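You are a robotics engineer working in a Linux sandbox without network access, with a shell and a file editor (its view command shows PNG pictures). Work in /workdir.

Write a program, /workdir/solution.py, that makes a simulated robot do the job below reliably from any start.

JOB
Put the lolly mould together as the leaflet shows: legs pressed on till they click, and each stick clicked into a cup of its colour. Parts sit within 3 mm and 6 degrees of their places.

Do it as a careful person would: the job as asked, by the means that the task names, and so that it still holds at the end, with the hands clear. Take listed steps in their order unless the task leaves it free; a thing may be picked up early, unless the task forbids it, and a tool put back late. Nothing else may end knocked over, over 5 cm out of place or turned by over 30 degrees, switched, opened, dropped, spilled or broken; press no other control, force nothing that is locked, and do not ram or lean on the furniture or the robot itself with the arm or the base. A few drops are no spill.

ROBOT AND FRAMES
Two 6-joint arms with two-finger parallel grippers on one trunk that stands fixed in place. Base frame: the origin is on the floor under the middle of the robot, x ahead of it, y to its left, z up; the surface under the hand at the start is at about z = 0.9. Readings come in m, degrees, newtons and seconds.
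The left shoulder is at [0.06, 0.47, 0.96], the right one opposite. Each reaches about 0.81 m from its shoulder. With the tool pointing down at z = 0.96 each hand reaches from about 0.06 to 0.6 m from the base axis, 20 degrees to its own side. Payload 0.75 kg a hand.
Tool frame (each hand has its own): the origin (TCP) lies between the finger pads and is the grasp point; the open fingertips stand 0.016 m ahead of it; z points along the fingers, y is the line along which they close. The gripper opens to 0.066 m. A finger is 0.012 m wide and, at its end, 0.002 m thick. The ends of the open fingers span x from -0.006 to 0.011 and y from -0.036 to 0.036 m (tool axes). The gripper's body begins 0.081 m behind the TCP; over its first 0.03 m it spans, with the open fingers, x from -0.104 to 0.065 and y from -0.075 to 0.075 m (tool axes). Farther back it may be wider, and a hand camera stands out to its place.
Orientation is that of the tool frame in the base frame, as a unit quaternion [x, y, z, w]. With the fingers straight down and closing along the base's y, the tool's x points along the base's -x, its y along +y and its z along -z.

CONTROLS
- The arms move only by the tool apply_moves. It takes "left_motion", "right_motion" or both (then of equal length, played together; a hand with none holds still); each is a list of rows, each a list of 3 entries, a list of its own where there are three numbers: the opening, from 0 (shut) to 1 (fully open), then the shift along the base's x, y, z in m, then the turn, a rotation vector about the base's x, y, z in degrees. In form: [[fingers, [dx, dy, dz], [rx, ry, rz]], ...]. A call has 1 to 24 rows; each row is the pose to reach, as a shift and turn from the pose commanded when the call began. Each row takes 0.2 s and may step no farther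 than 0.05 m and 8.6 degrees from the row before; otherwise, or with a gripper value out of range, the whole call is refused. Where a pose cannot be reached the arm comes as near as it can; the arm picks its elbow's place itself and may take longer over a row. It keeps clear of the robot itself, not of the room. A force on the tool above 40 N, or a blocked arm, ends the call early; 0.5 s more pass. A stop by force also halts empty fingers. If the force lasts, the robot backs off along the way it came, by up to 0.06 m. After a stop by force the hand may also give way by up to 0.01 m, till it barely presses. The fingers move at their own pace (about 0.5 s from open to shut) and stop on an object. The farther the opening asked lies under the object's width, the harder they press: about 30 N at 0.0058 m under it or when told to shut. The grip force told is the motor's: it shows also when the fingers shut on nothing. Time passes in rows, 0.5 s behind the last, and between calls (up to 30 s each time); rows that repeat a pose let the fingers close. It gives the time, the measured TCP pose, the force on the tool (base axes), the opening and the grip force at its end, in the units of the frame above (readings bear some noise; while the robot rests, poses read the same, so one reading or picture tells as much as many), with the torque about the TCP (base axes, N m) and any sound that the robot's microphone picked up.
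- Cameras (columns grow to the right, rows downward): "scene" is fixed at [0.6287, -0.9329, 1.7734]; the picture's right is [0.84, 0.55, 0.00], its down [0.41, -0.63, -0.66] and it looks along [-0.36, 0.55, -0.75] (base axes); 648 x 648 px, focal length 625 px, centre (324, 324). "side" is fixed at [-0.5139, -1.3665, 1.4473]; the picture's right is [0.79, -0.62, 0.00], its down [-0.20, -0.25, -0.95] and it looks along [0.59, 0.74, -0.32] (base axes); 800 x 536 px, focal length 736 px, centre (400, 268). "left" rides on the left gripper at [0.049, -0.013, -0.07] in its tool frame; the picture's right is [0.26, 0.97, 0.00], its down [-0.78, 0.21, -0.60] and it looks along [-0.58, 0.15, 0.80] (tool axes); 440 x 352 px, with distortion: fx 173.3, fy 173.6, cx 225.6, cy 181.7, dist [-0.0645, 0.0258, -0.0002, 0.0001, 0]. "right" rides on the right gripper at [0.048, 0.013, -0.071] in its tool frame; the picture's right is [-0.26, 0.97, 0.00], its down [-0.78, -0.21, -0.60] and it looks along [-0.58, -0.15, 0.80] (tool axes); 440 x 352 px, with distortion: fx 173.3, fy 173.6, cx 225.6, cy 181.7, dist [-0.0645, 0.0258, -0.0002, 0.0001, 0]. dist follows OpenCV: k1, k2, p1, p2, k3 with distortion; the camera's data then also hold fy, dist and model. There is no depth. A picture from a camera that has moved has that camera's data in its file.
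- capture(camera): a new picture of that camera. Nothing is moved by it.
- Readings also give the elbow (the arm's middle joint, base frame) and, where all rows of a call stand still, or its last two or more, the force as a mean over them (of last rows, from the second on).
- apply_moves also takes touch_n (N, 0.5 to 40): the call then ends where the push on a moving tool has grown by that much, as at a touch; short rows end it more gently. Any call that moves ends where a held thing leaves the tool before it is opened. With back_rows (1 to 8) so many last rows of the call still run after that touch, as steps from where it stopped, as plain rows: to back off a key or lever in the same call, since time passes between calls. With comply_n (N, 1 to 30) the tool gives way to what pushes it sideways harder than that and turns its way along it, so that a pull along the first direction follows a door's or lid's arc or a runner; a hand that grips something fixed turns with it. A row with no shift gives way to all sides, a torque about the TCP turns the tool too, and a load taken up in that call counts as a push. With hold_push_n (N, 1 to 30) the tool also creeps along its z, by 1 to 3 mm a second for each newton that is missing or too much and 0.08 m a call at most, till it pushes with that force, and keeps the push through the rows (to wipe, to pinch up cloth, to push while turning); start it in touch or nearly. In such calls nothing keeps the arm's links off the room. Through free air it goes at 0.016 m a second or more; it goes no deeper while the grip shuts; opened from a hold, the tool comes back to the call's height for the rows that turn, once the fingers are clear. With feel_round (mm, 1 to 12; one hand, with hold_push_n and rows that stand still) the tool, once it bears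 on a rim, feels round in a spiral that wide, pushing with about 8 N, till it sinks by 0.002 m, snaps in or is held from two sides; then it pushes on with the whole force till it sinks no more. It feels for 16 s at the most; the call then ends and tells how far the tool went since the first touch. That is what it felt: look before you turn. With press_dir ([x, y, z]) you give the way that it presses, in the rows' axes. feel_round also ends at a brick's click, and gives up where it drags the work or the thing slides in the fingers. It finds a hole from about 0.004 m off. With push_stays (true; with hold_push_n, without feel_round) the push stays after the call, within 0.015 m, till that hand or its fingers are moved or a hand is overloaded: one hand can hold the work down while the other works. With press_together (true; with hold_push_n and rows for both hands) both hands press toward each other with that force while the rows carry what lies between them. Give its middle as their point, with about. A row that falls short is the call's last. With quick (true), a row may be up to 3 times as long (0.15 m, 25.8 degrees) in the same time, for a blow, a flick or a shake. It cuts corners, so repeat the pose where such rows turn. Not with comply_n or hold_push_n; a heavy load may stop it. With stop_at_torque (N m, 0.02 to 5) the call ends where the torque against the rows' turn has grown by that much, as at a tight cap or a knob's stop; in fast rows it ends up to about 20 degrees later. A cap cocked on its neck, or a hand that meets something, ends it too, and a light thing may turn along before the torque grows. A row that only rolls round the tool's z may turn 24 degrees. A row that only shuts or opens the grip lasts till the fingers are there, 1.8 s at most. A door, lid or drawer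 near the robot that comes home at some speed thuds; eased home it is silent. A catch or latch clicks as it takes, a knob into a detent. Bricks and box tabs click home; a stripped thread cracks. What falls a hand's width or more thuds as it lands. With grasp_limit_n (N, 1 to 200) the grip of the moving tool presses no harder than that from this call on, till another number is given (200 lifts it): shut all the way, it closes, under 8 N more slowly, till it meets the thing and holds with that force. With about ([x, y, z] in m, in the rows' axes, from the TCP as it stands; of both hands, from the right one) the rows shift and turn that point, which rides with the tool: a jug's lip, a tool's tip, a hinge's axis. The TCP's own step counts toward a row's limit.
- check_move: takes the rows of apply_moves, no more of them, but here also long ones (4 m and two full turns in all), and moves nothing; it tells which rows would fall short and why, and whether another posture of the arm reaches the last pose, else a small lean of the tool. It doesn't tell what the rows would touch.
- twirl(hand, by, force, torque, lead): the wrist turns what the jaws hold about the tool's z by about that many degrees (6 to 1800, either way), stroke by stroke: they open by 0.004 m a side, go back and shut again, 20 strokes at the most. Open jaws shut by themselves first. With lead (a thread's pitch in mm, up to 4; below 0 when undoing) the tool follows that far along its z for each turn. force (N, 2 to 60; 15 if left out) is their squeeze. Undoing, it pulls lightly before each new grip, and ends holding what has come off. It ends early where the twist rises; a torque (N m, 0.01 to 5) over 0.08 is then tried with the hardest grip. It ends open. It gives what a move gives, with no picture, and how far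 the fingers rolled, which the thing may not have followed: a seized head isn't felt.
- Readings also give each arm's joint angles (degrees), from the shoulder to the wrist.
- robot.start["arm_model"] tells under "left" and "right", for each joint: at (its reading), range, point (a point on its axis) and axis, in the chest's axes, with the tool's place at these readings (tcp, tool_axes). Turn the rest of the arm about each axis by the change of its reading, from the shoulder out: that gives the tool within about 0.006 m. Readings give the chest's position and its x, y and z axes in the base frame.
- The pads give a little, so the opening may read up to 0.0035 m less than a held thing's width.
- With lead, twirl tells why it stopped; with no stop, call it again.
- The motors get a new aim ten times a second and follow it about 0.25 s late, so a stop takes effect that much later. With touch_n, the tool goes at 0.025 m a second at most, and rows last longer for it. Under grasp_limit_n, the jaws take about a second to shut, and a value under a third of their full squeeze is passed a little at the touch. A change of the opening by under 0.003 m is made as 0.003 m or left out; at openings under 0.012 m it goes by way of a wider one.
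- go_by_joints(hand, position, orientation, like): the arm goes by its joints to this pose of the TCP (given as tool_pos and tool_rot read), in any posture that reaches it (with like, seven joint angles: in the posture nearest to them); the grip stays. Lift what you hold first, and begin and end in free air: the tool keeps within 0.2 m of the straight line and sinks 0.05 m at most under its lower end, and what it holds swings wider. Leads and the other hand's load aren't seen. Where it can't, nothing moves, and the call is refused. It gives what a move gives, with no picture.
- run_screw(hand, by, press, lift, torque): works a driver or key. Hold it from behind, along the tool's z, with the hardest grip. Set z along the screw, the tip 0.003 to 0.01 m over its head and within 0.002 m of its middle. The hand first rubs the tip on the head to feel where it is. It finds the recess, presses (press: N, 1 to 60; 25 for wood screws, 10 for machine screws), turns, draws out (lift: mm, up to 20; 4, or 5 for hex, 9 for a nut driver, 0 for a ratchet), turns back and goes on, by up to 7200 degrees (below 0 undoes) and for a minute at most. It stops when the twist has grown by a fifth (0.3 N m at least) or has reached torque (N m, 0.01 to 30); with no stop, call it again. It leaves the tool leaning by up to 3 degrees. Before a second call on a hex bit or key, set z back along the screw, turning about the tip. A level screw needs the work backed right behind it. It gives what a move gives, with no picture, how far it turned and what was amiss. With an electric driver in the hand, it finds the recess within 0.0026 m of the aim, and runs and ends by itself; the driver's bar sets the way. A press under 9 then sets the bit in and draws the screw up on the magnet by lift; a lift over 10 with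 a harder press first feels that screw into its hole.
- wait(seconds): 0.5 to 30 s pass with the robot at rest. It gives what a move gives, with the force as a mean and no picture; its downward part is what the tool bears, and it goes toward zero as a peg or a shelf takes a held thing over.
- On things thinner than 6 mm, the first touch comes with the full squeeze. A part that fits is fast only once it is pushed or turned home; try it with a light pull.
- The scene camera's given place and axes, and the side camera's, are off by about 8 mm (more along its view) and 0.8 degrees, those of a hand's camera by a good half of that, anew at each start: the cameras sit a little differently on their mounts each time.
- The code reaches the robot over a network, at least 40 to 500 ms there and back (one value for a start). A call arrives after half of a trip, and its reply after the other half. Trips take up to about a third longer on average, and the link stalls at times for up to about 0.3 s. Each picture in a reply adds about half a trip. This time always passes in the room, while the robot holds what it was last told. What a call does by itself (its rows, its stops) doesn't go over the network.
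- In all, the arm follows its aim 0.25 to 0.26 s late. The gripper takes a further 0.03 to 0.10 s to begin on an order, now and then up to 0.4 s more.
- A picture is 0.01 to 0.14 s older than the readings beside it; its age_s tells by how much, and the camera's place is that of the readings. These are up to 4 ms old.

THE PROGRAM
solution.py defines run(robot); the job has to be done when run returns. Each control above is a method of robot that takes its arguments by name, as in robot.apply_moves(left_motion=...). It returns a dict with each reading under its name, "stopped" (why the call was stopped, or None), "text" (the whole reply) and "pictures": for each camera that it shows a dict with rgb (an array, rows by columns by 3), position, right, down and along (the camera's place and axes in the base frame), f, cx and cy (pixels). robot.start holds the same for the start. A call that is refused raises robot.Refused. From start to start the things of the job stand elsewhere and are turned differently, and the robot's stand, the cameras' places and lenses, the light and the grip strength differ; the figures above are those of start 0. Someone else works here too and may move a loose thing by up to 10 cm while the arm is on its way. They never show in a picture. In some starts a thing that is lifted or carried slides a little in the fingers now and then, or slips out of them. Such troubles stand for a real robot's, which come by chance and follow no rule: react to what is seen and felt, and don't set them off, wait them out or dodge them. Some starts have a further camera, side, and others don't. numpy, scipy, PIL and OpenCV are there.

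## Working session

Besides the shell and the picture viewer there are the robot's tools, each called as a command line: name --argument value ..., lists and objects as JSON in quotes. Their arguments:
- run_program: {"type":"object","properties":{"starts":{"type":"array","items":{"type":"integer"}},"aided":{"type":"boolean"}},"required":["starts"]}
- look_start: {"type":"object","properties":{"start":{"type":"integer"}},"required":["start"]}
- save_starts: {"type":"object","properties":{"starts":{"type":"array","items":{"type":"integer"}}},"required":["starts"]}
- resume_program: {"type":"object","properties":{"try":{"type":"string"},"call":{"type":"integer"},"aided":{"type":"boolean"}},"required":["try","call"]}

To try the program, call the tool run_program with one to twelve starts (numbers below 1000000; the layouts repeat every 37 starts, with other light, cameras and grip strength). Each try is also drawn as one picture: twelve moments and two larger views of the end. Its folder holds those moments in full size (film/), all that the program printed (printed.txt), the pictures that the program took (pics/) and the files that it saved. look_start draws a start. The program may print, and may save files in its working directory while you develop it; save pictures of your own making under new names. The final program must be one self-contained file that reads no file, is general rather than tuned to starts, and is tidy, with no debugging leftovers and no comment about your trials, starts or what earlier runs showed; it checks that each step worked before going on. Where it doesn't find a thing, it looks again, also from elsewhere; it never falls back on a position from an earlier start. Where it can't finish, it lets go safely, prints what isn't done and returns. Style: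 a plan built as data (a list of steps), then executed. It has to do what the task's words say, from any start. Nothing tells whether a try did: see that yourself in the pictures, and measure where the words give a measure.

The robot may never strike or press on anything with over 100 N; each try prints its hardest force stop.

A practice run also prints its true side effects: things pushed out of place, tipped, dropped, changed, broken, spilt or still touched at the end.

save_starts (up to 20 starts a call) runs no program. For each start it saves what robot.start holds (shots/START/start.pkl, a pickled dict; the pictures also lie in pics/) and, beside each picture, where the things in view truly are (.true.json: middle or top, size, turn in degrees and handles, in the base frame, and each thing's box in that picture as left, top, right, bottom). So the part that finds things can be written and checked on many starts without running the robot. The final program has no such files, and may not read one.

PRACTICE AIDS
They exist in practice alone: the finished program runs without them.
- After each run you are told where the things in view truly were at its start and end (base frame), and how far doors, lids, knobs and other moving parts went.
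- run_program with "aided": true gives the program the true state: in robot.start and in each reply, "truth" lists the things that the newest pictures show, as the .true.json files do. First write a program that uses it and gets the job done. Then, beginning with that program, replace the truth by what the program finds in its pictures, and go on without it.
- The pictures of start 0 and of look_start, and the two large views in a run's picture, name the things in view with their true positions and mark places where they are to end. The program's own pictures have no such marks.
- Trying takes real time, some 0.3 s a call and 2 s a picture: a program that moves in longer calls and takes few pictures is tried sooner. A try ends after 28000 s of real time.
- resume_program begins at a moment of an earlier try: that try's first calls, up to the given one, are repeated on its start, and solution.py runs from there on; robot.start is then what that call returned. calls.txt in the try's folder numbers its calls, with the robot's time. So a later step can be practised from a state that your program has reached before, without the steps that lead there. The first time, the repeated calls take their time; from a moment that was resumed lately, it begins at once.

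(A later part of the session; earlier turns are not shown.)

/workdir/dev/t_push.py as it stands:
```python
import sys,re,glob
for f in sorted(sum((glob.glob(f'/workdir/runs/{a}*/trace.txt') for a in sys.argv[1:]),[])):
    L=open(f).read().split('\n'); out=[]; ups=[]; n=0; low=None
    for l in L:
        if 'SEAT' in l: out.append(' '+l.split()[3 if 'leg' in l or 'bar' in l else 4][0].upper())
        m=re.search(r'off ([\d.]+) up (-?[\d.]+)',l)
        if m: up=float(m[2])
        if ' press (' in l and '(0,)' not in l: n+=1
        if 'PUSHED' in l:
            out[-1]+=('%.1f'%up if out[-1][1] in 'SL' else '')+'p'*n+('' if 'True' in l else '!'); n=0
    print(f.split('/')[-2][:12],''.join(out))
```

run_program --starts '[100,101,102,103,104,107,108,110,111,112,113,114]' --aided true

```text
start 100: the program ran to its end; ended at 805 s after 384 calls; force stops 0; side effects: none; picture: runs/017_start100/film.png
truly, at the start (base frame, m): mould stand middle [0.365, -0.222, 0.908], turned -93.0 degrees; holder bar middle [0.306, 0.17, 0.919], turned -90.0 degrees; lolly cup middle [0.427, 0.2, 0.943], turned -90.0 degrees; lolly cup middle [0.272, -0.228, 0.939], turned -29.0 degrees; lolly cup middle [0.427, 0.32, 0.943], turned -90.0 degrees; lolly cup middle [0.427, 0.14, 0.943], turned -90.0 degrees; lolly cup middle [0.427, 0.26, 0.943], turned -90.0 degrees; lolly cup middle [0.427, 0.08, 0.943], turned -90.0 degrees; stand leg middle [0.303, 0.361, 0.955], turned -90.0 degrees; stand leg middle [0.303, -0.021, 0.955], turned -90.0 degrees; lolly stick middle [0.479, -0.29, 0.92], turned -114.0 degrees; lolly stick middle [0.367, 0.26, 0.951], turned -90.0 degrees; lolly stick middle [0.367, 0.14, 0.951], turned -90.0 degrees; lolly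 stick middle [0.367, 0.32, 0.951], turned -90.0 degrees; lolly stick middle [0.367, 0.02, 0.951], turned -90.0 degrees; lolly stick middle [0.367, 0.2, 0.951], turned -90.0 degrees
truly, at the end (base frame, m): mould stand middle [0.369, -0.217, 0.908], turned -93.0 degrees; holder bar middle [0.368, -0.216, 0.991], turned -93.0 degrees; lolly cup middle [0.367, -0.238, 0.971], turned -81.0 degrees; lolly cup middle [0.372, -0.149, 0.971], turned -32.0 degrees; lolly cup middle [0.369, -0.194, 0.971], turned -94.0 degrees; lolly cup middle [0.374, -0.106, 0.971], turned -108.0 degrees; lolly cup middle [0.364, -0.282, 0.971], turned -59.0 degrees; lolly cup middle [0.361, -0.326, 0.971], turned -139.0 degrees; stand leg middle [0.377, -0.071, 0.953], turned -109.0 degrees; stand leg middle [0.361, -0.363, 0.953], turned 133.0 degrees; lolly stick middle [0.374, -0.106, 1.006], turned 88.0 degrees; lolly stick middle [0.364, -0.282, 1.006], turned 112.0 degrees; lolly stick middle [0.361, -0.326, 1.006], turned -124.0 degrees; lolly stick middle [0.367, -0.238, 1.006], turned -109.0 degrees; lolly stick middle [0.372, -0.149, 1.006], turned -109.0 degrees; lolly stick middle [0.369, -0.194, 1.006], turned -108.0 degrees
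The mould is put together.
calls 384 robot s 804.9 real s 2009

start 101: the program ran to its end; ended at 874 s after 381 calls; force stops 0; side effects: none; picture: runs/017_start101/film.png
truly, at the start (base frame, m): mould stand middle [0.38, -0.207, 0.908], turned -87.0 degrees; holder bar middle [0.306, 0.22, 0.919], turned -90.0 degrees; lolly cup middle [0.482, 0.186, 0.939], turned -5.0 degrees; lolly cup middle [0.427, 0.07, 0.943], turned -90.0 degrees; lolly cup middle [0.427, 0.37, 0.943], turned -90.0 degrees; lolly cup middle [0.427, 0.19, 0.943], turned -90.0 degrees; lolly cup middle [0.427, 0.31, 0.943], turned -90.0 degrees; lolly cup middle [0.427, 0.13, 0.943], turned -90.0 degrees; stand leg middle [0.303, 0.411, 0.955], turned -90.0 degrees; stand leg middle [0.303, 0.029, 0.955], turned -90.0 degrees; lolly stick middle [0.367, 0.13, 0.951], turned -90.0 degrees; lolly stick middle [0.367, 0.31, 0.951], turned -90.0 degrees; lolly stick middle [0.367, 0.19, 0.951], turned -90.0 degrees; lolly stick middle [0.367, 0.37, 0.951], turned -90.0 degrees; lolly stick middle [0.26, -0.189, 0.92], turned -101.0 degrees; lolly stick middle [0.367, 0.25, 0.951], turned -90.0 degrees
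truly, at the end (base frame, m): mould stand middle [0.381, -0.205, 0.908], turned -87.0 degrees; holder bar middle [0.381, -0.206, 0.991], turned -87.0 degrees; lolly cup middle [0.377, -0.095, 0.971], turned -48.0 degrees; lolly cup middle [0.379, -0.139, 0.971], turned -87.0 degrees; lolly cup middle [0.38, -0.183, 0.971], turned -119.0 degrees; lolly cup middle [0.382, -0.228, 0.971], turned 147.0 degrees; lolly cup middle [0.385, -0.271, 0.971], turned -103.0 degrees; lolly cup middle [0.387, -0.316, 0.971], turned -149.0 degrees; stand leg middle [0.374, -0.06, 0.953], turned -103.0 degrees; stand leg middle [0.388, -0.351, 0.953], turned 137.0 degrees; lolly stick middle [0.377, -0.095, 1.006], turned -103.0 degrees; lolly stick middle [0.385, -0.271, 1.006], turned 107.0 degrees; lolly stick middle [0.387, -0.316, 1.006], turned -133.0 degrees; lolly stick middle [0.382, -0.228, 1.006], turned -102.0 degrees; lolly stick middle [0.379, -0.139, 1.006], turned 93.0 degrees; lolly stick middle [0.38, -0.183, 1.006], turned 137.0 degrees
pink cup at 22 mm: the pink cup is not seen in the fingers
yellow stick at -66 mm: the yellow stick has slid in the fingers
The mould is put together.
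calls 381 robot s 873.5 real s 2146

start 102: the program ran to its end; ended at 823 s after 370 calls; force stops 0; side effects: none; picture: runs/017_start102/film.png
truly, at the start (base frame, m): mould stand middle [0.382, -0.24, 0.908], turned -93.0 degrees; holder bar middle [0.297, 0.181, 0.919], turned -88.0 degrees; lolly cup middle [0.417, 0.215, 0.943], turned -88.0 degrees; lolly cup middle [0.489, 0.163, 0.939], turned 1.0 degrees; lolly cup middle [0.413, 0.335, 0.943], turned -88.0 degrees; lolly cup middle [0.419, 0.155, 0.943], turned -88.0 degrees; lolly cup middle [0.415, 0.275, 0.943], turned -88.0 degrees; lolly cup middle [0.421, 0.096, 0.943], turned -88.0 degrees; stand leg middle [0.287, 0.372, 0.955], turned -88.0 degrees; stand leg middle [0.3, -0.01, 0.955], turned -88.0 degrees; lolly stick middle [0.361, 0.093, 0.951], turned -88.0 degrees; lolly stick middle [0.355, 0.273, 0.951], turned -88.0 degrees; lolly stick middle [0.359, 0.153, 0.951], turned -88.0 degrees; lolly stick middle [0.353, 0.333, 0.951], turned -88.0 degrees; lolly stick middle [0.272, -0.098, 0.921], turned 129.0 degrees; lolly stick middle [0.357, 0.213, 0.951], turned -88.0 degrees
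truly, at the end (base frame, m): mould stand middle [0.381, -0.241, 0.908], turned -93.0 degrees; holder bar middle [0.382, -0.24, 0.991], turned -93.0 degrees; lolly cup middle [0.382, -0.261, 0.971], turned -110.0 degrees; lolly cup middle [0.386, -0.173, 0.971], turned -32.0 degrees; lolly cup middle [0.383, -0.219, 0.971], turned -124.0 degrees; lolly cup middle [0.388, -0.13, 0.971], turned -92.0 degrees; lolly cup middle [0.379, -0.305, 0.971], turned -77.0 degrees; lolly cup middle [0.376, -0.349, 0.971], turned -138.0 degrees; stand leg middle [0.389, -0.095, 0.953], turned -94.0 degrees; stand leg middle [0.374, -0.387, 0.953], turned 131.0 degrees; lolly stick middle [0.388, -0.13, 1.006], turned -108.0 degrees; lolly stick middle [0.379, -0.305, 1.006], turned 147.0 degrees; lolly stick middle [0.376, -0.349, 1.006], turned -123.0 degrees; lolly stick middle [0.382, -0.261, 1.006], turned -109.0 degrees; lolly stick middle [0.386, -0.173, 1.006], turned 42.0 degrees; lolly stick middle [0.383, -0.219, 1.006], turned 133.0 degrees
yellow stick at -66 mm: the yellow stick is not where it was
The mould is put together.
calls 370 robot s 822.9 real s 1913

start 103: the program ran to its end; ended at 746 s after 344 calls; force stops 0; side effects: none; picture: runs/017_start103/film.png
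truly, at the start (base frame, m): mould stand middle [0.394, -0.332, 0.908], turned -106.0 degrees; holder bar middle [0.356, 0.12, 0.919], turned -90.0 degrees; lolly cup middle [0.477, 0.15, 0.943], turned -90.0 degrees; lolly cup middle [0.438, -0.112, 0.939], turned -136.0 degrees; lolly cup middle [0.477, 0.27, 0.943], turned -90.0 degrees; lolly cup middle [0.477, 0.09, 0.943], turned -90.0 degrees; lolly cup middle [0.477, 0.21, 0.943], turned -90.0 degrees; lolly cup middle [0.477, 0.03, 0.943], turned -90.0 degrees; stand leg middle [0.353, 0.311, 0.955], turned -90.0 degrees; stand leg middle [0.353, -0.071, 0.955], turned -90.0 degrees; lolly stick middle [0.533, 0.117, 0.921], turned 100.0 degrees; lolly stick middle [0.417, 0.21, 0.951], turned -90.0 degrees; lolly stick middle [0.417, 0.09, 0.951], turned -90.0 degrees; lolly stick middle [0.417, 0.27, 0.951], turned -90.0 degrees; lolly stick middle [0.415, 0.028, 0.952], turned -105.0 degrees; lolly stick middle [0.417, 0.15, 0.951], turned -90.0 degrees
truly, at the end (base frame, m): mould stand middle [0.396, -0.333, 0.908], turned -106.0 degrees; holder bar middle [0.397, -0.333, 0.991], turned -106.0 degrees; lolly cup middle [0.392, -0.354, 0.971], turned -135.0 degrees; lolly cup middle [0.415, -0.269, 0.971], turned -152.0 degrees; lolly cup middle [0.403, -0.31, 0.971], turned -137.0 degrees; lolly cup middle [0.429, -0.226, 0.971], turned -134.0 degrees; lolly cup middle [0.38, -0.396, 0.971], turned -120.0 degrees; lolly cup middle [0.366, -0.438, 0.971], turned -152.0 degrees; stand leg middle [0.437, -0.193, 0.953], turned -90.0 degrees; stand leg middle [0.355, -0.473, 0.953], turned -147.0 degrees; lolly stick middle [0.429, -0.226, 1.006], turned 93.0 degrees; lolly stick middle [0.38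, -0.396, 1.006], turned 133.0 degrees; lolly stick middle [0.366, -0.438, 1.006], turned -104.0 degrees; lolly stick middle [0.392, -0.354, 1.006], turned -122.0 degrees; lolly stick middle [0.415, -0.269, 1.006], turned -137.0 degrees; lolly stick middle [0.403, -0.31, 1.006], turned -121.0 degrees
The mould is put together.
calls 344 robot s 745.6 real s 1695

start 104: the program ran to its end; ended at 828 s after 380 calls; force stops 0; side effects: none; picture: runs/017_start104/film.png
truly, at the start (base frame, m): mould stand middle [0.305, -0.172, 0.908], turned 93.0 degrees; holder bar middle [0.298, 0.226, 0.919], turned -89.0 degrees; lolly cup middle [0.419, 0.257, 0.943], turned -89.0 degrees; lolly cup middle [0.403, -0.068, 0.939], turned -143.0 degrees; lolly cup middle [0.417, 0.377, 0.943], turned -89.0 degrees; lolly cup middle [0.42, 0.197, 0.943], turned -89.0 degrees; lolly cup middle [0.418, 0.317, 0.943], turned -89.0 degrees; lolly cup middle [0.42, 0.137, 0.943], turned -89.0 degrees; stand leg middle [0.293, 0.417, 0.955], turned -89.0 degrees; stand leg middle [0.298, 0.035, 0.955], turned -89.0 degrees; lolly stick middle [0.36, 0.137, 0.951], turned -89.0 degrees; lolly stick middle [0.358, 0.317, 0.951], turned -89.0 degrees; lolly stick middle [0.36, 0.197, 0.951], turned -89.0 degrees; lolly stick middle [0.357, 0.377, 0.951], turned -89.0 degrees; lolly stick middle [0.361, 0.077, 0.951], turned -89.0 degrees; lolly stick middle [0.479, 0.207, 0.921], turned -90.0 degrees
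truly, at the end (base frame, m): mould stand middle [0.307, -0.17, 0.908], turned 93.0 degrees; holder bar middle [0.307, -0.17, 0.991], turned -87.0 degrees; lolly cup middle [0.31, -0.191, 0.971], turned -103.0 degrees; lolly cup middle [0.305, -0.103, 0.971], turned -124.0 degrees; lolly cup middle [0.306, -0.148, 0.971], turned -132.0 degrees; lolly cup middle [0.302, -0.059, 0.971], turned -103.0 degrees; lolly cup middle [0.312, -0.235, 0.971], turned -116.0 degrees; lolly cup middle [0.312, -0.279, 0.971], turned -142.0 degrees; stand leg middle [0.3, -0.025, 0.953], turned -87.0 degrees; stand leg middle [0.314, -0.316, 0.953], turned -100.0 degrees; lolly stick middle [0.302, -0.059, 1.006], turned -88.0 degrees; lolly stick middle [0.312, -0.235, 1.006], turned 153.0 degrees; lolly stick middle [0.312, -0.279, 1.006], turned -117.0 degrees; lolly stick middle [0.31, -0.191, 1.006], turned -58.0 degrees; lolly stick middle [0.305, -0.103, 1.006], turned -117.0 degrees; lolly stick middle [0.306, -0.148, 1.006], turned 76.0 degrees
The mould is put together.
calls 380 robot s 827.8 real s 2062

start 107: the program ran to its end; ended at 881 s after 342 calls; force stops 0; side effects: none; picture: runs/017_start107/film.png
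truly, at the start (base frame, m): mould stand middle [0.371, -0.291, 0.908], turned -89.0 degrees; holder bar middle [0.293, 0.128, 0.919], turned -93.0 degrees; lolly cup middle [0.488, 0.106, 0.939], turned 179.0 degrees; lolly cup middle [0.405, -0.029, 0.943], turned -93.0 degrees; lolly cup middle [0.422, 0.271, 0.943], turned -93.0 degrees; lolly cup middle [0.412, 0.091, 0.943], turned -93.0 degrees; lolly cup middle [0.419, 0.211, 0.943], turned -93.0 degrees; lolly cup middle [0.283, -0.146, 0.939], turned -168.0 degrees; stand leg middle [0.301, 0.319, 0.955], turned -93.0 degrees; stand leg middle [0.279, -0.062, 0.955], turned -93.0 degrees; lolly stick middle [0.349, 0.035, 0.951], turned -93.0 degrees; lolly stick middle [0.359, 0.214, 0.951], turned -93.0 degrees; lolly stick middle [0.352, 0.095, 0.951], turned -93.0 degrees; lolly stick middle [0.363, 0.274, 0.951], turned -93.0 degrees; lolly stick middle [0.255, -0.341, 0.92], turned -85.0 degrees; lolly stick middle [0.356, 0.154, 0.951], turned -93.0 degrees
truly, at the end (base frame, m): mould stand middle [0.37, -0.288, 0.908], turned -90.0 degrees; holder bar middle [0.371, -0.287, 0.991], turned -90.0 degrees; lolly cup middle [0.372, -0.308, 0.971], turned 165.0 degrees; lolly cup middle [0.371, -0.22, 0.971], turned -89.0 degrees; lolly cup middle [0.371, -0.264, 0.971], turned -133.0 degrees; lolly cup middle [0.371, -0.176, 0.971], turned -124.0 degrees; lolly cup middle [0.371, -0.352, 0.971], turned -73.0 degrees; lolly cup middle [0.373, -0.396, 0.971], turned 147.0 degrees; stand leg middle [0.369, -0.142, 0.953], turned 164.0 degrees; stand leg middle [0.371, -0.434, 0.953], turned 116.0 degrees; lolly stick middle [0.371, -0.176, 1.006], turned -104.0 degrees; lolly stick middle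 [0.371, -0.352, 1.006], turned 150.0 degrees; lolly stick middle [0.373, -0.396, 1.006], turned -134.0 degrees; lolly stick middle [0.372, -0.308, 1.006], turned -104.0 degrees; lolly stick middle [0.371, -0.22, 1.006], turned -137.0 degrees; lolly stick middle [0.371, -0.264, 1.006], turned -120.0 degrees
yellow stick at -66 mm: the yellow stick is not where it was
The mould is put together.
calls 342 robot s 880.8 real s 1985

start 108: the program ran to its end; ended at 808 s after 372 calls; force stops 0; side effects: none; picture: runs/017_start108/film.png
truly, at the start (base frame, m): mould stand middle [0.419, -0.191, 0.908], turned -94.0 degrees; holder bar middle [0.356, 0.22, 0.919], turned -90.0 degrees; lolly cup middle [0.477, 0.25, 0.943], turned -90.0 degrees; lolly cup middle [0.477, 0.07, 0.943], turned -90.0 degrees; lolly cup middle [0.477, 0.37, 0.943], turned -90.0 degrees; lolly cup middle [0.31, -0.134, 0.939], turned -164.0 degrees; lolly cup middle [0.477, 0.31, 0.943], turned -90.0 degrees; lolly cup middle [0.528, 0.19, 0.939], turned -49.0 degrees; stand leg middle [0.353, 0.411, 0.955], turned -90.0 degrees; stand leg middle [0.353, 0.029, 0.955], turned -90.0 degrees; lolly stick middle [0.417, 0.13, 0.951], turned -90.0 degrees; lolly stick middle [0.417, 0.31, 0.951], turned -90.0 degrees; lolly stick middle [0.417, 0.19, 0.951], turned -90.0 degrees; lolly stick middle [0.417, 0.37, 0.951], turned -90.0 degrees; lolly stick middle [0.417, 0.07, 0.951], turned -90.0 degrees; lolly stick middle [0.417, 0.25, 0.951], turned -90.0 degrees
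truly, at the end (base frame, m): mould stand middle [0.42, -0.192, 0.908], turned -95.0 degrees; holder bar middle [0.42, -0.191, 0.991], turned -95.0 degrees; lolly cup middle [0.419, -0.212, 0.971], turned -125.0 degrees; lolly cup middle [0.426, -0.125, 0.971], turned -138.0 degrees; lolly cup middle [0.423, -0.169, 0.971], turned -153.0 degrees; lolly cup middle [0.429, -0.082, 0.971], turned 177.0 degrees; lolly cup middle [0.416, -0.256, 0.971], turned -156.0 degrees; lolly cup middle [0.413, -0.301, 0.971], turned -114.0 degrees; stand leg middle [0.431, -0.047, 0.953], turned -109.0 degrees; stand leg middle [0.408, -0.338, 0.953], turned 129.0 degrees; lolly stick middle [0.429, -0.082, 1.006], turned -109.0 degrees; lolly stick middle [0.416, -0.256, 1.006], turned 101.0 degrees; lolly stick middle [0.413, -0.301, 1.006], turned 130.0 degrees; lolly stick middle [0.419, -0.212, 1.006], turned -110.0 degrees; lolly stick middle [0.426, -0.125, 1.006], turned -94.0 degrees; lolly stick middle [0.423, -0.169, 1.006], turned 130.0 degrees
The mould is put together.
calls 372 robot s 807.6 real s 1853

start 110: the program ran to its end; ended at 731 s after 357 calls; force stops 0; side effects: none; picture: runs/017_start110/film.png
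truly, at the start (base frame, m): mould stand middle [0.279, -0.224, 0.908], turned 91.0 degrees; holder bar middle [0.301, 0.229, 0.919], turned -90.0 degrees; lolly cup middle [0.488, 0.192, 0.939], turned -92.0 degrees; lolly cup middle [0.422, 0.079, 0.943], turned -90.0 degrees; lolly cup middle [0.421, 0.379, 0.943], turned -90.0 degrees; lolly cup middle [0.422, 0.199, 0.943], turned -90.0 degrees; lolly cup middle [0.422, 0.319, 0.943], turned -90.0 degrees; lolly cup middle [0.4, -0.027, 0.939], turned 112.0 degrees; stand leg middle [0.297, 0.42, 0.955], turned -90.0 degrees; stand leg middle [0.298, 0.038, 0.955], turned -90.0 degrees; lolly stick middle [0.362, 0.139, 0.951], turned -90.0 degrees; lolly stick middle [0.362, 0.319, 0.951], turned -90.0 degrees; lolly stick middle [0.362, 0.199, 0.951], turned -90.0 degrees; lolly stick middle [0.361, 0.379, 0.951], turned -90.0 degrees; lolly stick middle [0.428, -0.228, 0.92], turned 130.0 degrees; lolly stick middle [0.362, 0.259, 0.951], turned -90.0 degrees
truly, at the end (base frame, m): mould stand middle [0.28, -0.228, 0.908], turned 90.0 degrees; holder bar middle [0.281, -0.229, 0.991], turned -91.0 degrees; lolly cup middle [0.281, -0.12, 0.971], turned -123.0 degrees; lolly cup middle [0.282, -0.163, 0.971], turned -87.0 degrees; lolly cup middle [0.281, -0.206, 0.971], turned -136.0 degrees; lolly cup middle [0.282, -0.251, 0.971], turned -109.0 degrees; lolly cup middle [0.281, -0.294, 0.971], turned -105.0 degrees; lolly cup middle [0.28, -0.34, 0.971], turned 80.0 degrees; stand leg middle [0.281, -0.082, 0.953], turned -104.0 degrees; stand leg middle [0.279, -0.374, 0.953], turned -105.0 degrees; lolly stick middle [0.281, -0.12, 1.006], turned -91.0 degrees; lolly stick middle [0.281, -0.294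, 1.006], turned -165.0 degrees; lolly stick middle [0.28, -0.34, 1.006], turned -105.0 degrees; lolly stick middle [0.282, -0.251, 1.006], turned -61.0 degrees; lolly stick middle [0.282, -0.163, 1.006], turned -45.0 degrees; lolly stick middle [0.281, -0.206, 1.006], turned 135.0 degrees
The mould is put together.
calls 357 robot s 730.5 real s 1770

start 111: the program ran to its end; ended at 912 s after 361 calls; force stops 0; side effects: none; picture: runs/017_start111/film.png
truly, at the start (base frame, m): mould stand middle [0.38, -0.247, 0.908], turned 93.0 degrees; holder bar middle [0.297, 0.175, 0.919], turned -88.0 degrees; lolly cup middle [0.417, 0.21, 0.943], turned -88.0 degrees; lolly cup middle [0.284, -0.1, 0.939], turned 20.0 degrees; lolly cup middle [0.412, 0.33, 0.943], turned -88.0 degrees; lolly cup middle [0.419, 0.15, 0.943], turned -88.0 degrees; lolly cup middle [0.415, 0.27, 0.943], turned -88.0 degrees; lolly cup middle [0.422, 0.09, 0.943], turned -88.0 degrees; stand leg middle [0.287, 0.366, 0.955], turned -88.0 degrees; stand leg middle [0.302, -0.016, 0.955], turned -88.0 degrees; lolly stick middle [0.362, 0.088, 0.951], turned -88.0 degrees; lolly stick middle [0.355, 0.267, 0.951], turned -88.0 degrees; lolly stick middle [0.359, 0.148, 0.951], turned -88.0 degrees; lolly stick middle [0.352, 0.327, 0.951], turned -88.0 degrees; lolly stick middle [0.269, -0.215, 0.92], turned 123.0 degrees; lolly stick middle [0.357, 0.208, 0.951], turned -88.0 degrees
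truly, at the end (base frame, m): mould stand middle [0.38, -0.246, 0.908], turned 92.0 degrees; holder bar middle [0.38, -0.246, 0.991], turned -88.0 degrees; lolly cup middle [0.382, -0.267, 0.971], turned -103.0 degrees; lolly cup middle [0.378, -0.18, 0.971], turned 9.0 degrees; lolly cup middle [0.381, -0.224, 0.971], turned -117.0 degrees; lolly cup middle [0.376, -0.136, 0.971], turned -85.0 degrees; lolly cup middle [0.384, -0.31, 0.971], turned -65.0 degrees; lolly cup middle [0.386, -0.357, 0.971], turned -148.0 degrees; stand leg middle [0.373, -0.101, 0.953], turned -89.0 degrees; stand leg middle [0.386, -0.392, 0.953], turned 138.0 degrees; lolly stick middle [0.376, -0.136, 1.006], turned -102.0 degrees; lolly stick middle [0.384, -0.31, 1.006], turned 152.0 degrees; lolly stick middle [0.386, -0.357, 1.006], turned -133.0 degrees; lolly stick middle [0.382, -0.267, 1.006], turned -103.0 degrees; lolly stick middle [0.378, -0.18, 1.006], turned 92.0 degrees; lolly stick middle [0.381, -0.224, 1.006], turned 122.0 degrees
The mould is put together.
calls 361 robot s 911.8 real s 2021

start 112: the program ran to its end; ended at 848 s after 383 calls; force stops 0; side effects: none; picture: runs/017_start112/film.png
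truly, at the start (base frame, m): mould stand middle [0.47, -0.24, 0.908], turned -90.0 degrees; holder bar middle [0.393, 0.178, 0.919], turned -88.0 degrees; lolly cup middle [0.513, 0.212, 0.943], turned -88.0 degrees; lolly cup middle [0.518, 0.032, 0.943], turned -88.0 degrees; lolly cup middle [0.509, 0.332, 0.943], turned -88.0 degrees; lolly cup middle [0.514, 0.152, 0.943], turned -88.0 degrees; lolly cup middle [0.511, 0.272, 0.943], turned -88.0 degrees; lolly cup middle [0.516, 0.092, 0.943], turned -88.0 degrees; stand leg middle [0.384, 0.369, 0.955], turned -88.0 degrees; stand leg middle [0.396, -0.013, 0.955], turned -88.0 degrees; lolly stick middle [0.358, -0.111, 0.92], turned 61.0 degrees; lolly stick middle [0.451, 0.27, 0.951], turned -88.0 degrees; lolly stick middle [0.454, 0.15, 0.951], turned -88.0 degrees; lolly stick middle [0.449, 0.33, 0.951], turned -88.0 degrees; lolly stick middle [0.458, 0.03, 0.951], turned -88.0 degrees; lolly stick middle [0.453, 0.21, 0.951], turned -88.0 degrees
truly, at the end (base frame, m): mould stand middle [0.47, -0.241, 0.908], turned -91.0 degrees; holder bar middle [0.471, -0.241, 0.991], turned -91.0 degrees; lolly cup middle [0.472, -0.262, 0.971], turned -119.0 degrees; lolly cup middle [0.472, -0.174, 0.971], turned -90.0 degrees; lolly cup middle [0.472, -0.219, 0.971], turned -151.0 degrees; lolly cup middle [0.473, -0.13, 0.971], turned -120.0 degrees; lolly cup middle [0.471, -0.306, 0.971], turned -106.0 degrees; lolly cup middle [0.47, -0.352, 0.971], turned -164.0 degrees; stand leg middle [0.472, -0.095, 0.953], turned -91.0 degrees; stand leg middle [0.468, -0.387, 0.953], turned 149.0 degrees; lolly stick middle [0.473, -0.13, 1.006], turned 121.0 degrees; lolly stick middle [0.471, -0.306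, 1.006], turned 104.0 degrees; lolly stick middle [0.47, -0.352, 1.006], turned -137.0 degrees; lolly stick middle [0.472, -0.262, 1.006], turned -106.0 degrees; lolly stick middle [0.472, -0.174, 1.006], turned -91.0 degrees; lolly stick middle [0.472, -0.219, 1.006], turned 119.0 degrees
The mould is put together.
calls 383 robot s 848.0 real s 1910

start 113: the program ran to its end; ended at 790 s after 364 calls; force stops 0; side effects: none; picture: runs/017_start113/film.png
truly, at the start (base frame, m): mould stand middle [0.483, -0.225, 0.908], turned -90.0 degrees; holder bar middle [0.406, 0.17, 0.919], turned -90.0 degrees; lolly cup middle [0.527, 0.2, 0.943], turned -90.0 degrees; lolly cup middle [0.527, 0.02, 0.943], turned -90.0 degrees; lolly cup middle [0.527, 0.32, 0.943], turned -90.0 degrees; lolly cup middle [0.527, 0.14, 0.943], turned -90.0 degrees; lolly cup middle [0.527, 0.26, 0.943], turned -90.0 degrees; lolly cup middle [0.527, 0.08, 0.943], turned -90.0 degrees; stand leg middle [0.403, 0.361, 0.955], turned -90.0 degrees; stand leg middle [0.403, -0.021, 0.955], turned -90.0 degrees; lolly stick middle [0.467, 0.08, 0.951], turned -90.0 degrees; lolly stick middle [0.467, 0.26, 0.951], turned -90.0 degrees; lolly stick middle [0.467, 0.14, 0.951], turned -90.0 degrees; lolly stick middle [0.467, 0.32, 0.951], turned -90.0 degrees; lolly stick middle [0.375, -0.113, 0.92], turned 53.0 degrees; lolly stick middle [0.467, 0.2, 0.951], turned -90.0 degrees
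truly, at the end (base frame, m): mould stand middle [0.486, -0.218, 0.908], turned -91.0 degrees; holder bar middle [0.487, -0.217, 0.991], turned -91.0 degrees; lolly cup middle [0.488, -0.238, 0.971], turned -121.0 degrees; lolly cup middle [0.489, -0.15, 0.971], turned -62.0 degrees; lolly cup middle [0.487, -0.194, 0.971], turned -151.0 degrees; lolly cup middle [0.49, -0.106, 0.971], turned -117.0 degrees; lolly cup middle [0.487, -0.283, 0.971], turned -105.0 degrees; lolly cup middle [0.485, -0.326, 0.971], turned -153.0 degrees; stand leg middle [0.488, -0.072, 0.953], turned -77.0 degrees; stand leg middle [0.484, -0.364, 0.953], turned 134.0 degrees; lolly stick middle [0.49, -0.106, 1.006], turned -106.0 degrees; lolly stick middle [0.487, -0.283, 1.006], turned 104.0 degrees; lolly stick middle [0.485, -0.326, 1.006], turned -121.0 degrees; lolly stick middle [0.488, -0.238, 1.006], turned -106.0 degrees; lolly stick middle [0.489, -0.15, 1.006], turned 91.0 degrees; lolly stick middle [0.487, -0.194, 1.006], turned 104.0 degrees
The mould is put together.
calls 364 robot s 789.8 real s 1915

start 114: the program ran to its end; ended at 725 s after 345 calls; force stops 0; side effects: none; picture: runs/017_start114/film.png
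truly, at the start (base frame, m): mould stand middle [0.351, -0.213, 0.908], turned -98.0 degrees; holder bar middle [0.293, 0.231, 0.919], turned -92.0 degrees; lolly cup middle [0.415, 0.257, 0.943], turned -92.0 degrees; lolly cup middle [0.41, 0.077, 0.943], turned -92.0 degrees; lolly cup middle [0.483, 0.181, 0.939], turned -3.0 degrees; lolly cup middle [0.413, 0.197, 0.943], turned -92.0 degrees; lolly cup middle [0.417, 0.317, 0.943], turned -92.0 degrees; lolly cup middle [0.25, -0.075, 0.939], turned 83.0 degrees; stand leg middle [0.296, 0.422, 0.955], turned -92.0 degrees; stand leg middle [0.285, 0.04, 0.955], turned -92.0 degrees; lolly stick middle [0.352, 0.139, 0.951], turned -92.0 degrees; lolly stick middle [0.357, 0.319, 0.951], turned -92.0 degrees; lolly stick middle [0.353, 0.199, 0.951], turned -92.0 degrees; lolly stick middle [0.359, 0.379, 0.951], turned -92.0 degrees; lolly stick middle [0.35, 0.079, 0.951], turned -92.0 degrees; lolly stick middle [0.355, 0.259, 0.951], turned -92.0 degrees
truly, at the end (base frame, m): mould stand middle [0.351, -0.211, 0.908], turned -99.0 degrees; holder bar middle [0.351, -0.211, 0.991], turned -99.0 degrees; lolly cup middle [0.348, -0.234, 0.971], turned -127.0 degrees; lolly cup middle [0.361, -0.147, 0.971], turned -111.0 degrees; lolly cup middle [0.354, -0.189, 0.971], turned -21.0 degrees; lolly cup middle [0.367, -0.103, 0.971], turned -112.0 degrees; lolly cup middle [0.342, -0.276, 0.971], turned -141.0 degrees; lolly cup middle [0.334, -0.321, 0.971], turned 47.0 degrees; stand leg middle [0.373, -0.067, 0.953], turned -114.0 degrees; stand leg middle [0.329, -0.356, 0.953], turned 96.0 degrees; lolly stick middle [0.367, -0.103, 1.006], turned -129.0 degrees; lolly stick middle [0.342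, -0.276, 1.006], turned -174.0 degrees; lolly stick middle [0.334, -0.321, 1.006], turned -114.0 degrees; lolly stick middle [0.348, -0.234, 1.006], turned -69.0 degrees; lolly stick middle [0.361, -0.147, 1.006], turned -99.0 degrees; lolly stick middle [0.354, -0.189, 1.006], turned 141.0 degrees
The mould is put together.
calls 345 robot s 724.6 real s 1809
```

```bash
cd /workdir/dev; python3 t_push.py 017; f=../runs/017_start101/trace.txt; grep -n -B12 -A8 "FAILED" $f | grep -v "glide\| off " | cut -c1-210
```

```text
017_start100  L6.4pp L7.3p B C C C C C C S1.6p S0.5p S1.0p S0.8p S0.7p S1.1p
017_start101  L10.6!8.0pp L6.4p B C C C C C C C S1.4p S0.9p S1.2p S1.0p S1.1p S0.8p
017_start102  L7.2pp L6.0p B C C C C C C S1.0p S1.9p S1.7p S1.5p S1.3p S1.3
017_start103  L5.5pp L5.9p B C C C C C C S1.4p S1.1p S0.2p S2.7p S0.6p S1.6p
017_start104  L9.4pp L6.3p B C C C C C C S1.0p S0.1p S1.0p S1.4p S0.9p S1.4p
017_start107  L7.6pp L6.6pp B C C C C C C S1.0p S0.9p S0.4p S0.7p S1.1p S1.8p
017_start108  L5.7pp L7.7p B C C C C C C S1.7p S0.5p S0.9p S1.7p S0.9p S1.2p
017_start110  L7.2pp L5.6p B C C C C C C S3.9!0.6p S1.2p S4.8!4.8!5.2!2.5p S1.5p S1.2p S1.5p
017_start111  L6.6pp L3.8p B C C C C C C S1.3p S0.8p S1.2p S0.7p S1.2p S1.1p
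017_start112  L6.8pp L4.3p B C C C C C C S1.1p S0.5p S0.4p S1.5p S1.0p S1.5p
017_start113  L7.3pp L7.2pp B C C C C C C S1.3p S0.6p S0.7p S0.8p S1.2p S1.1p
017_start114  L6.3pp L6.9p B C C C C C C S0.6p S0.9p S0.5p S0.7p S0.1p S-0.4p
270- 210   450    grip l gap 50.2 F [ 1.4 -1.2  2.7]
272- 211   451  take right pink cup lean 42 w 36 [429.3  64.7 903.6]
273- 214   460    watch r kit 0.95/139/0.7 cup 0.89/62/1.6 err [ 2.3 -0.7 -9. ] [1.9 2.4 3.2] 
275- 216   465    grip r gap 36.5 F [-6.7 -8.8  0.5]
277- 217   466 SEAT pink cup at 22 mm
278- 219   472    watch r kit 0.81/128/1.0 bar 0.68/116/2.5! stand 0.95/41/1.2 cup 0.63/104/0.8! err [ 1.4  2.5 -8.3] [9.4 1.  5.2]  held [-0.   0.2 -0. ] [ 1.5 -0.   0.1]
279: 219   472 !! FAILED the pink cup is not seen in the fingers
282- 221   476    grip r gap 36.5 F [ 0.6  0.4 -1.4]
283- 221   476 FETCH pink cup at 22 mm real 1193
284- 221   476 SEAT pink cup at 22 mm
285- 224   485    watch r bar 0.98/107/0.9 stand 0.94/35/1.6 cup 0.74/101/1.1 err [-0.9 -3.3 -5.7] [-5.4  3.3 -3.3]  held [-0.2  0.1  0.2] [ 2.9  0.5 -2. ]
--
351- 271   604    grip r gap 20.8 F [2.1 7.2 1.3]
353- 272   606  take left yellow stick lean 90 w 6 [263.3  81.4 941.1]
354- 275   624    watch l kit 1.00/188/1.5 stand 0.77/22/2.9 stick 0.72/76/1.0 err [ 2.   3.6 -1.4] [ 2.3  0.1 -4.4] 
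356- 277   629    grip l gap 5.4 F [ 1.6 -1.4 -0.2]
358- 278   631  hand over
359- 281   639    watch l stand 0.70/127/0.7 bar 0.90/84/1.7 kit 1.00/12/0.2 stick 0.96/27/2.2 err [-0.3 -3.8 -0.8] [-12.4   1.  -11.1]  held [ -0.  -38.    1.1] [-0.3  0.   5.6]
360: 281   639 !! FAILED the yellow stick has slid in the fingers
361- 282   641    grip l gap 5.4 F [-2.8  1.   1.6]
362- 282   641 FETCH yellow stick at -66 mm real 1581
363- 282   641  hand over
364- 284   646    watch l kit 1.00/145/0.7 stand 0.79/105/1.2 stick 0.59/78/4.5! err [-0.3 -3.8 -2.2] [-7.5  4.5 -8.7]  held [ 0. -0. -0.] [-0.  0. -0.]
365- 286   650    watch r kit 0.95/250/1.0 stick 0.94/77/2.0 err [ 2.9  0.5 -8.4] [2.9 1.5 4.2] 
366- 288   652    watch r kit 0.96/250/0.7 stick 0.95/94/1.2 err [ 1.2  0.7 -9.6] [5.1 6.2 3.1] 
368- 290   656    grip r gap 13.4 F [-4.6 -7.1 -0.3]
```

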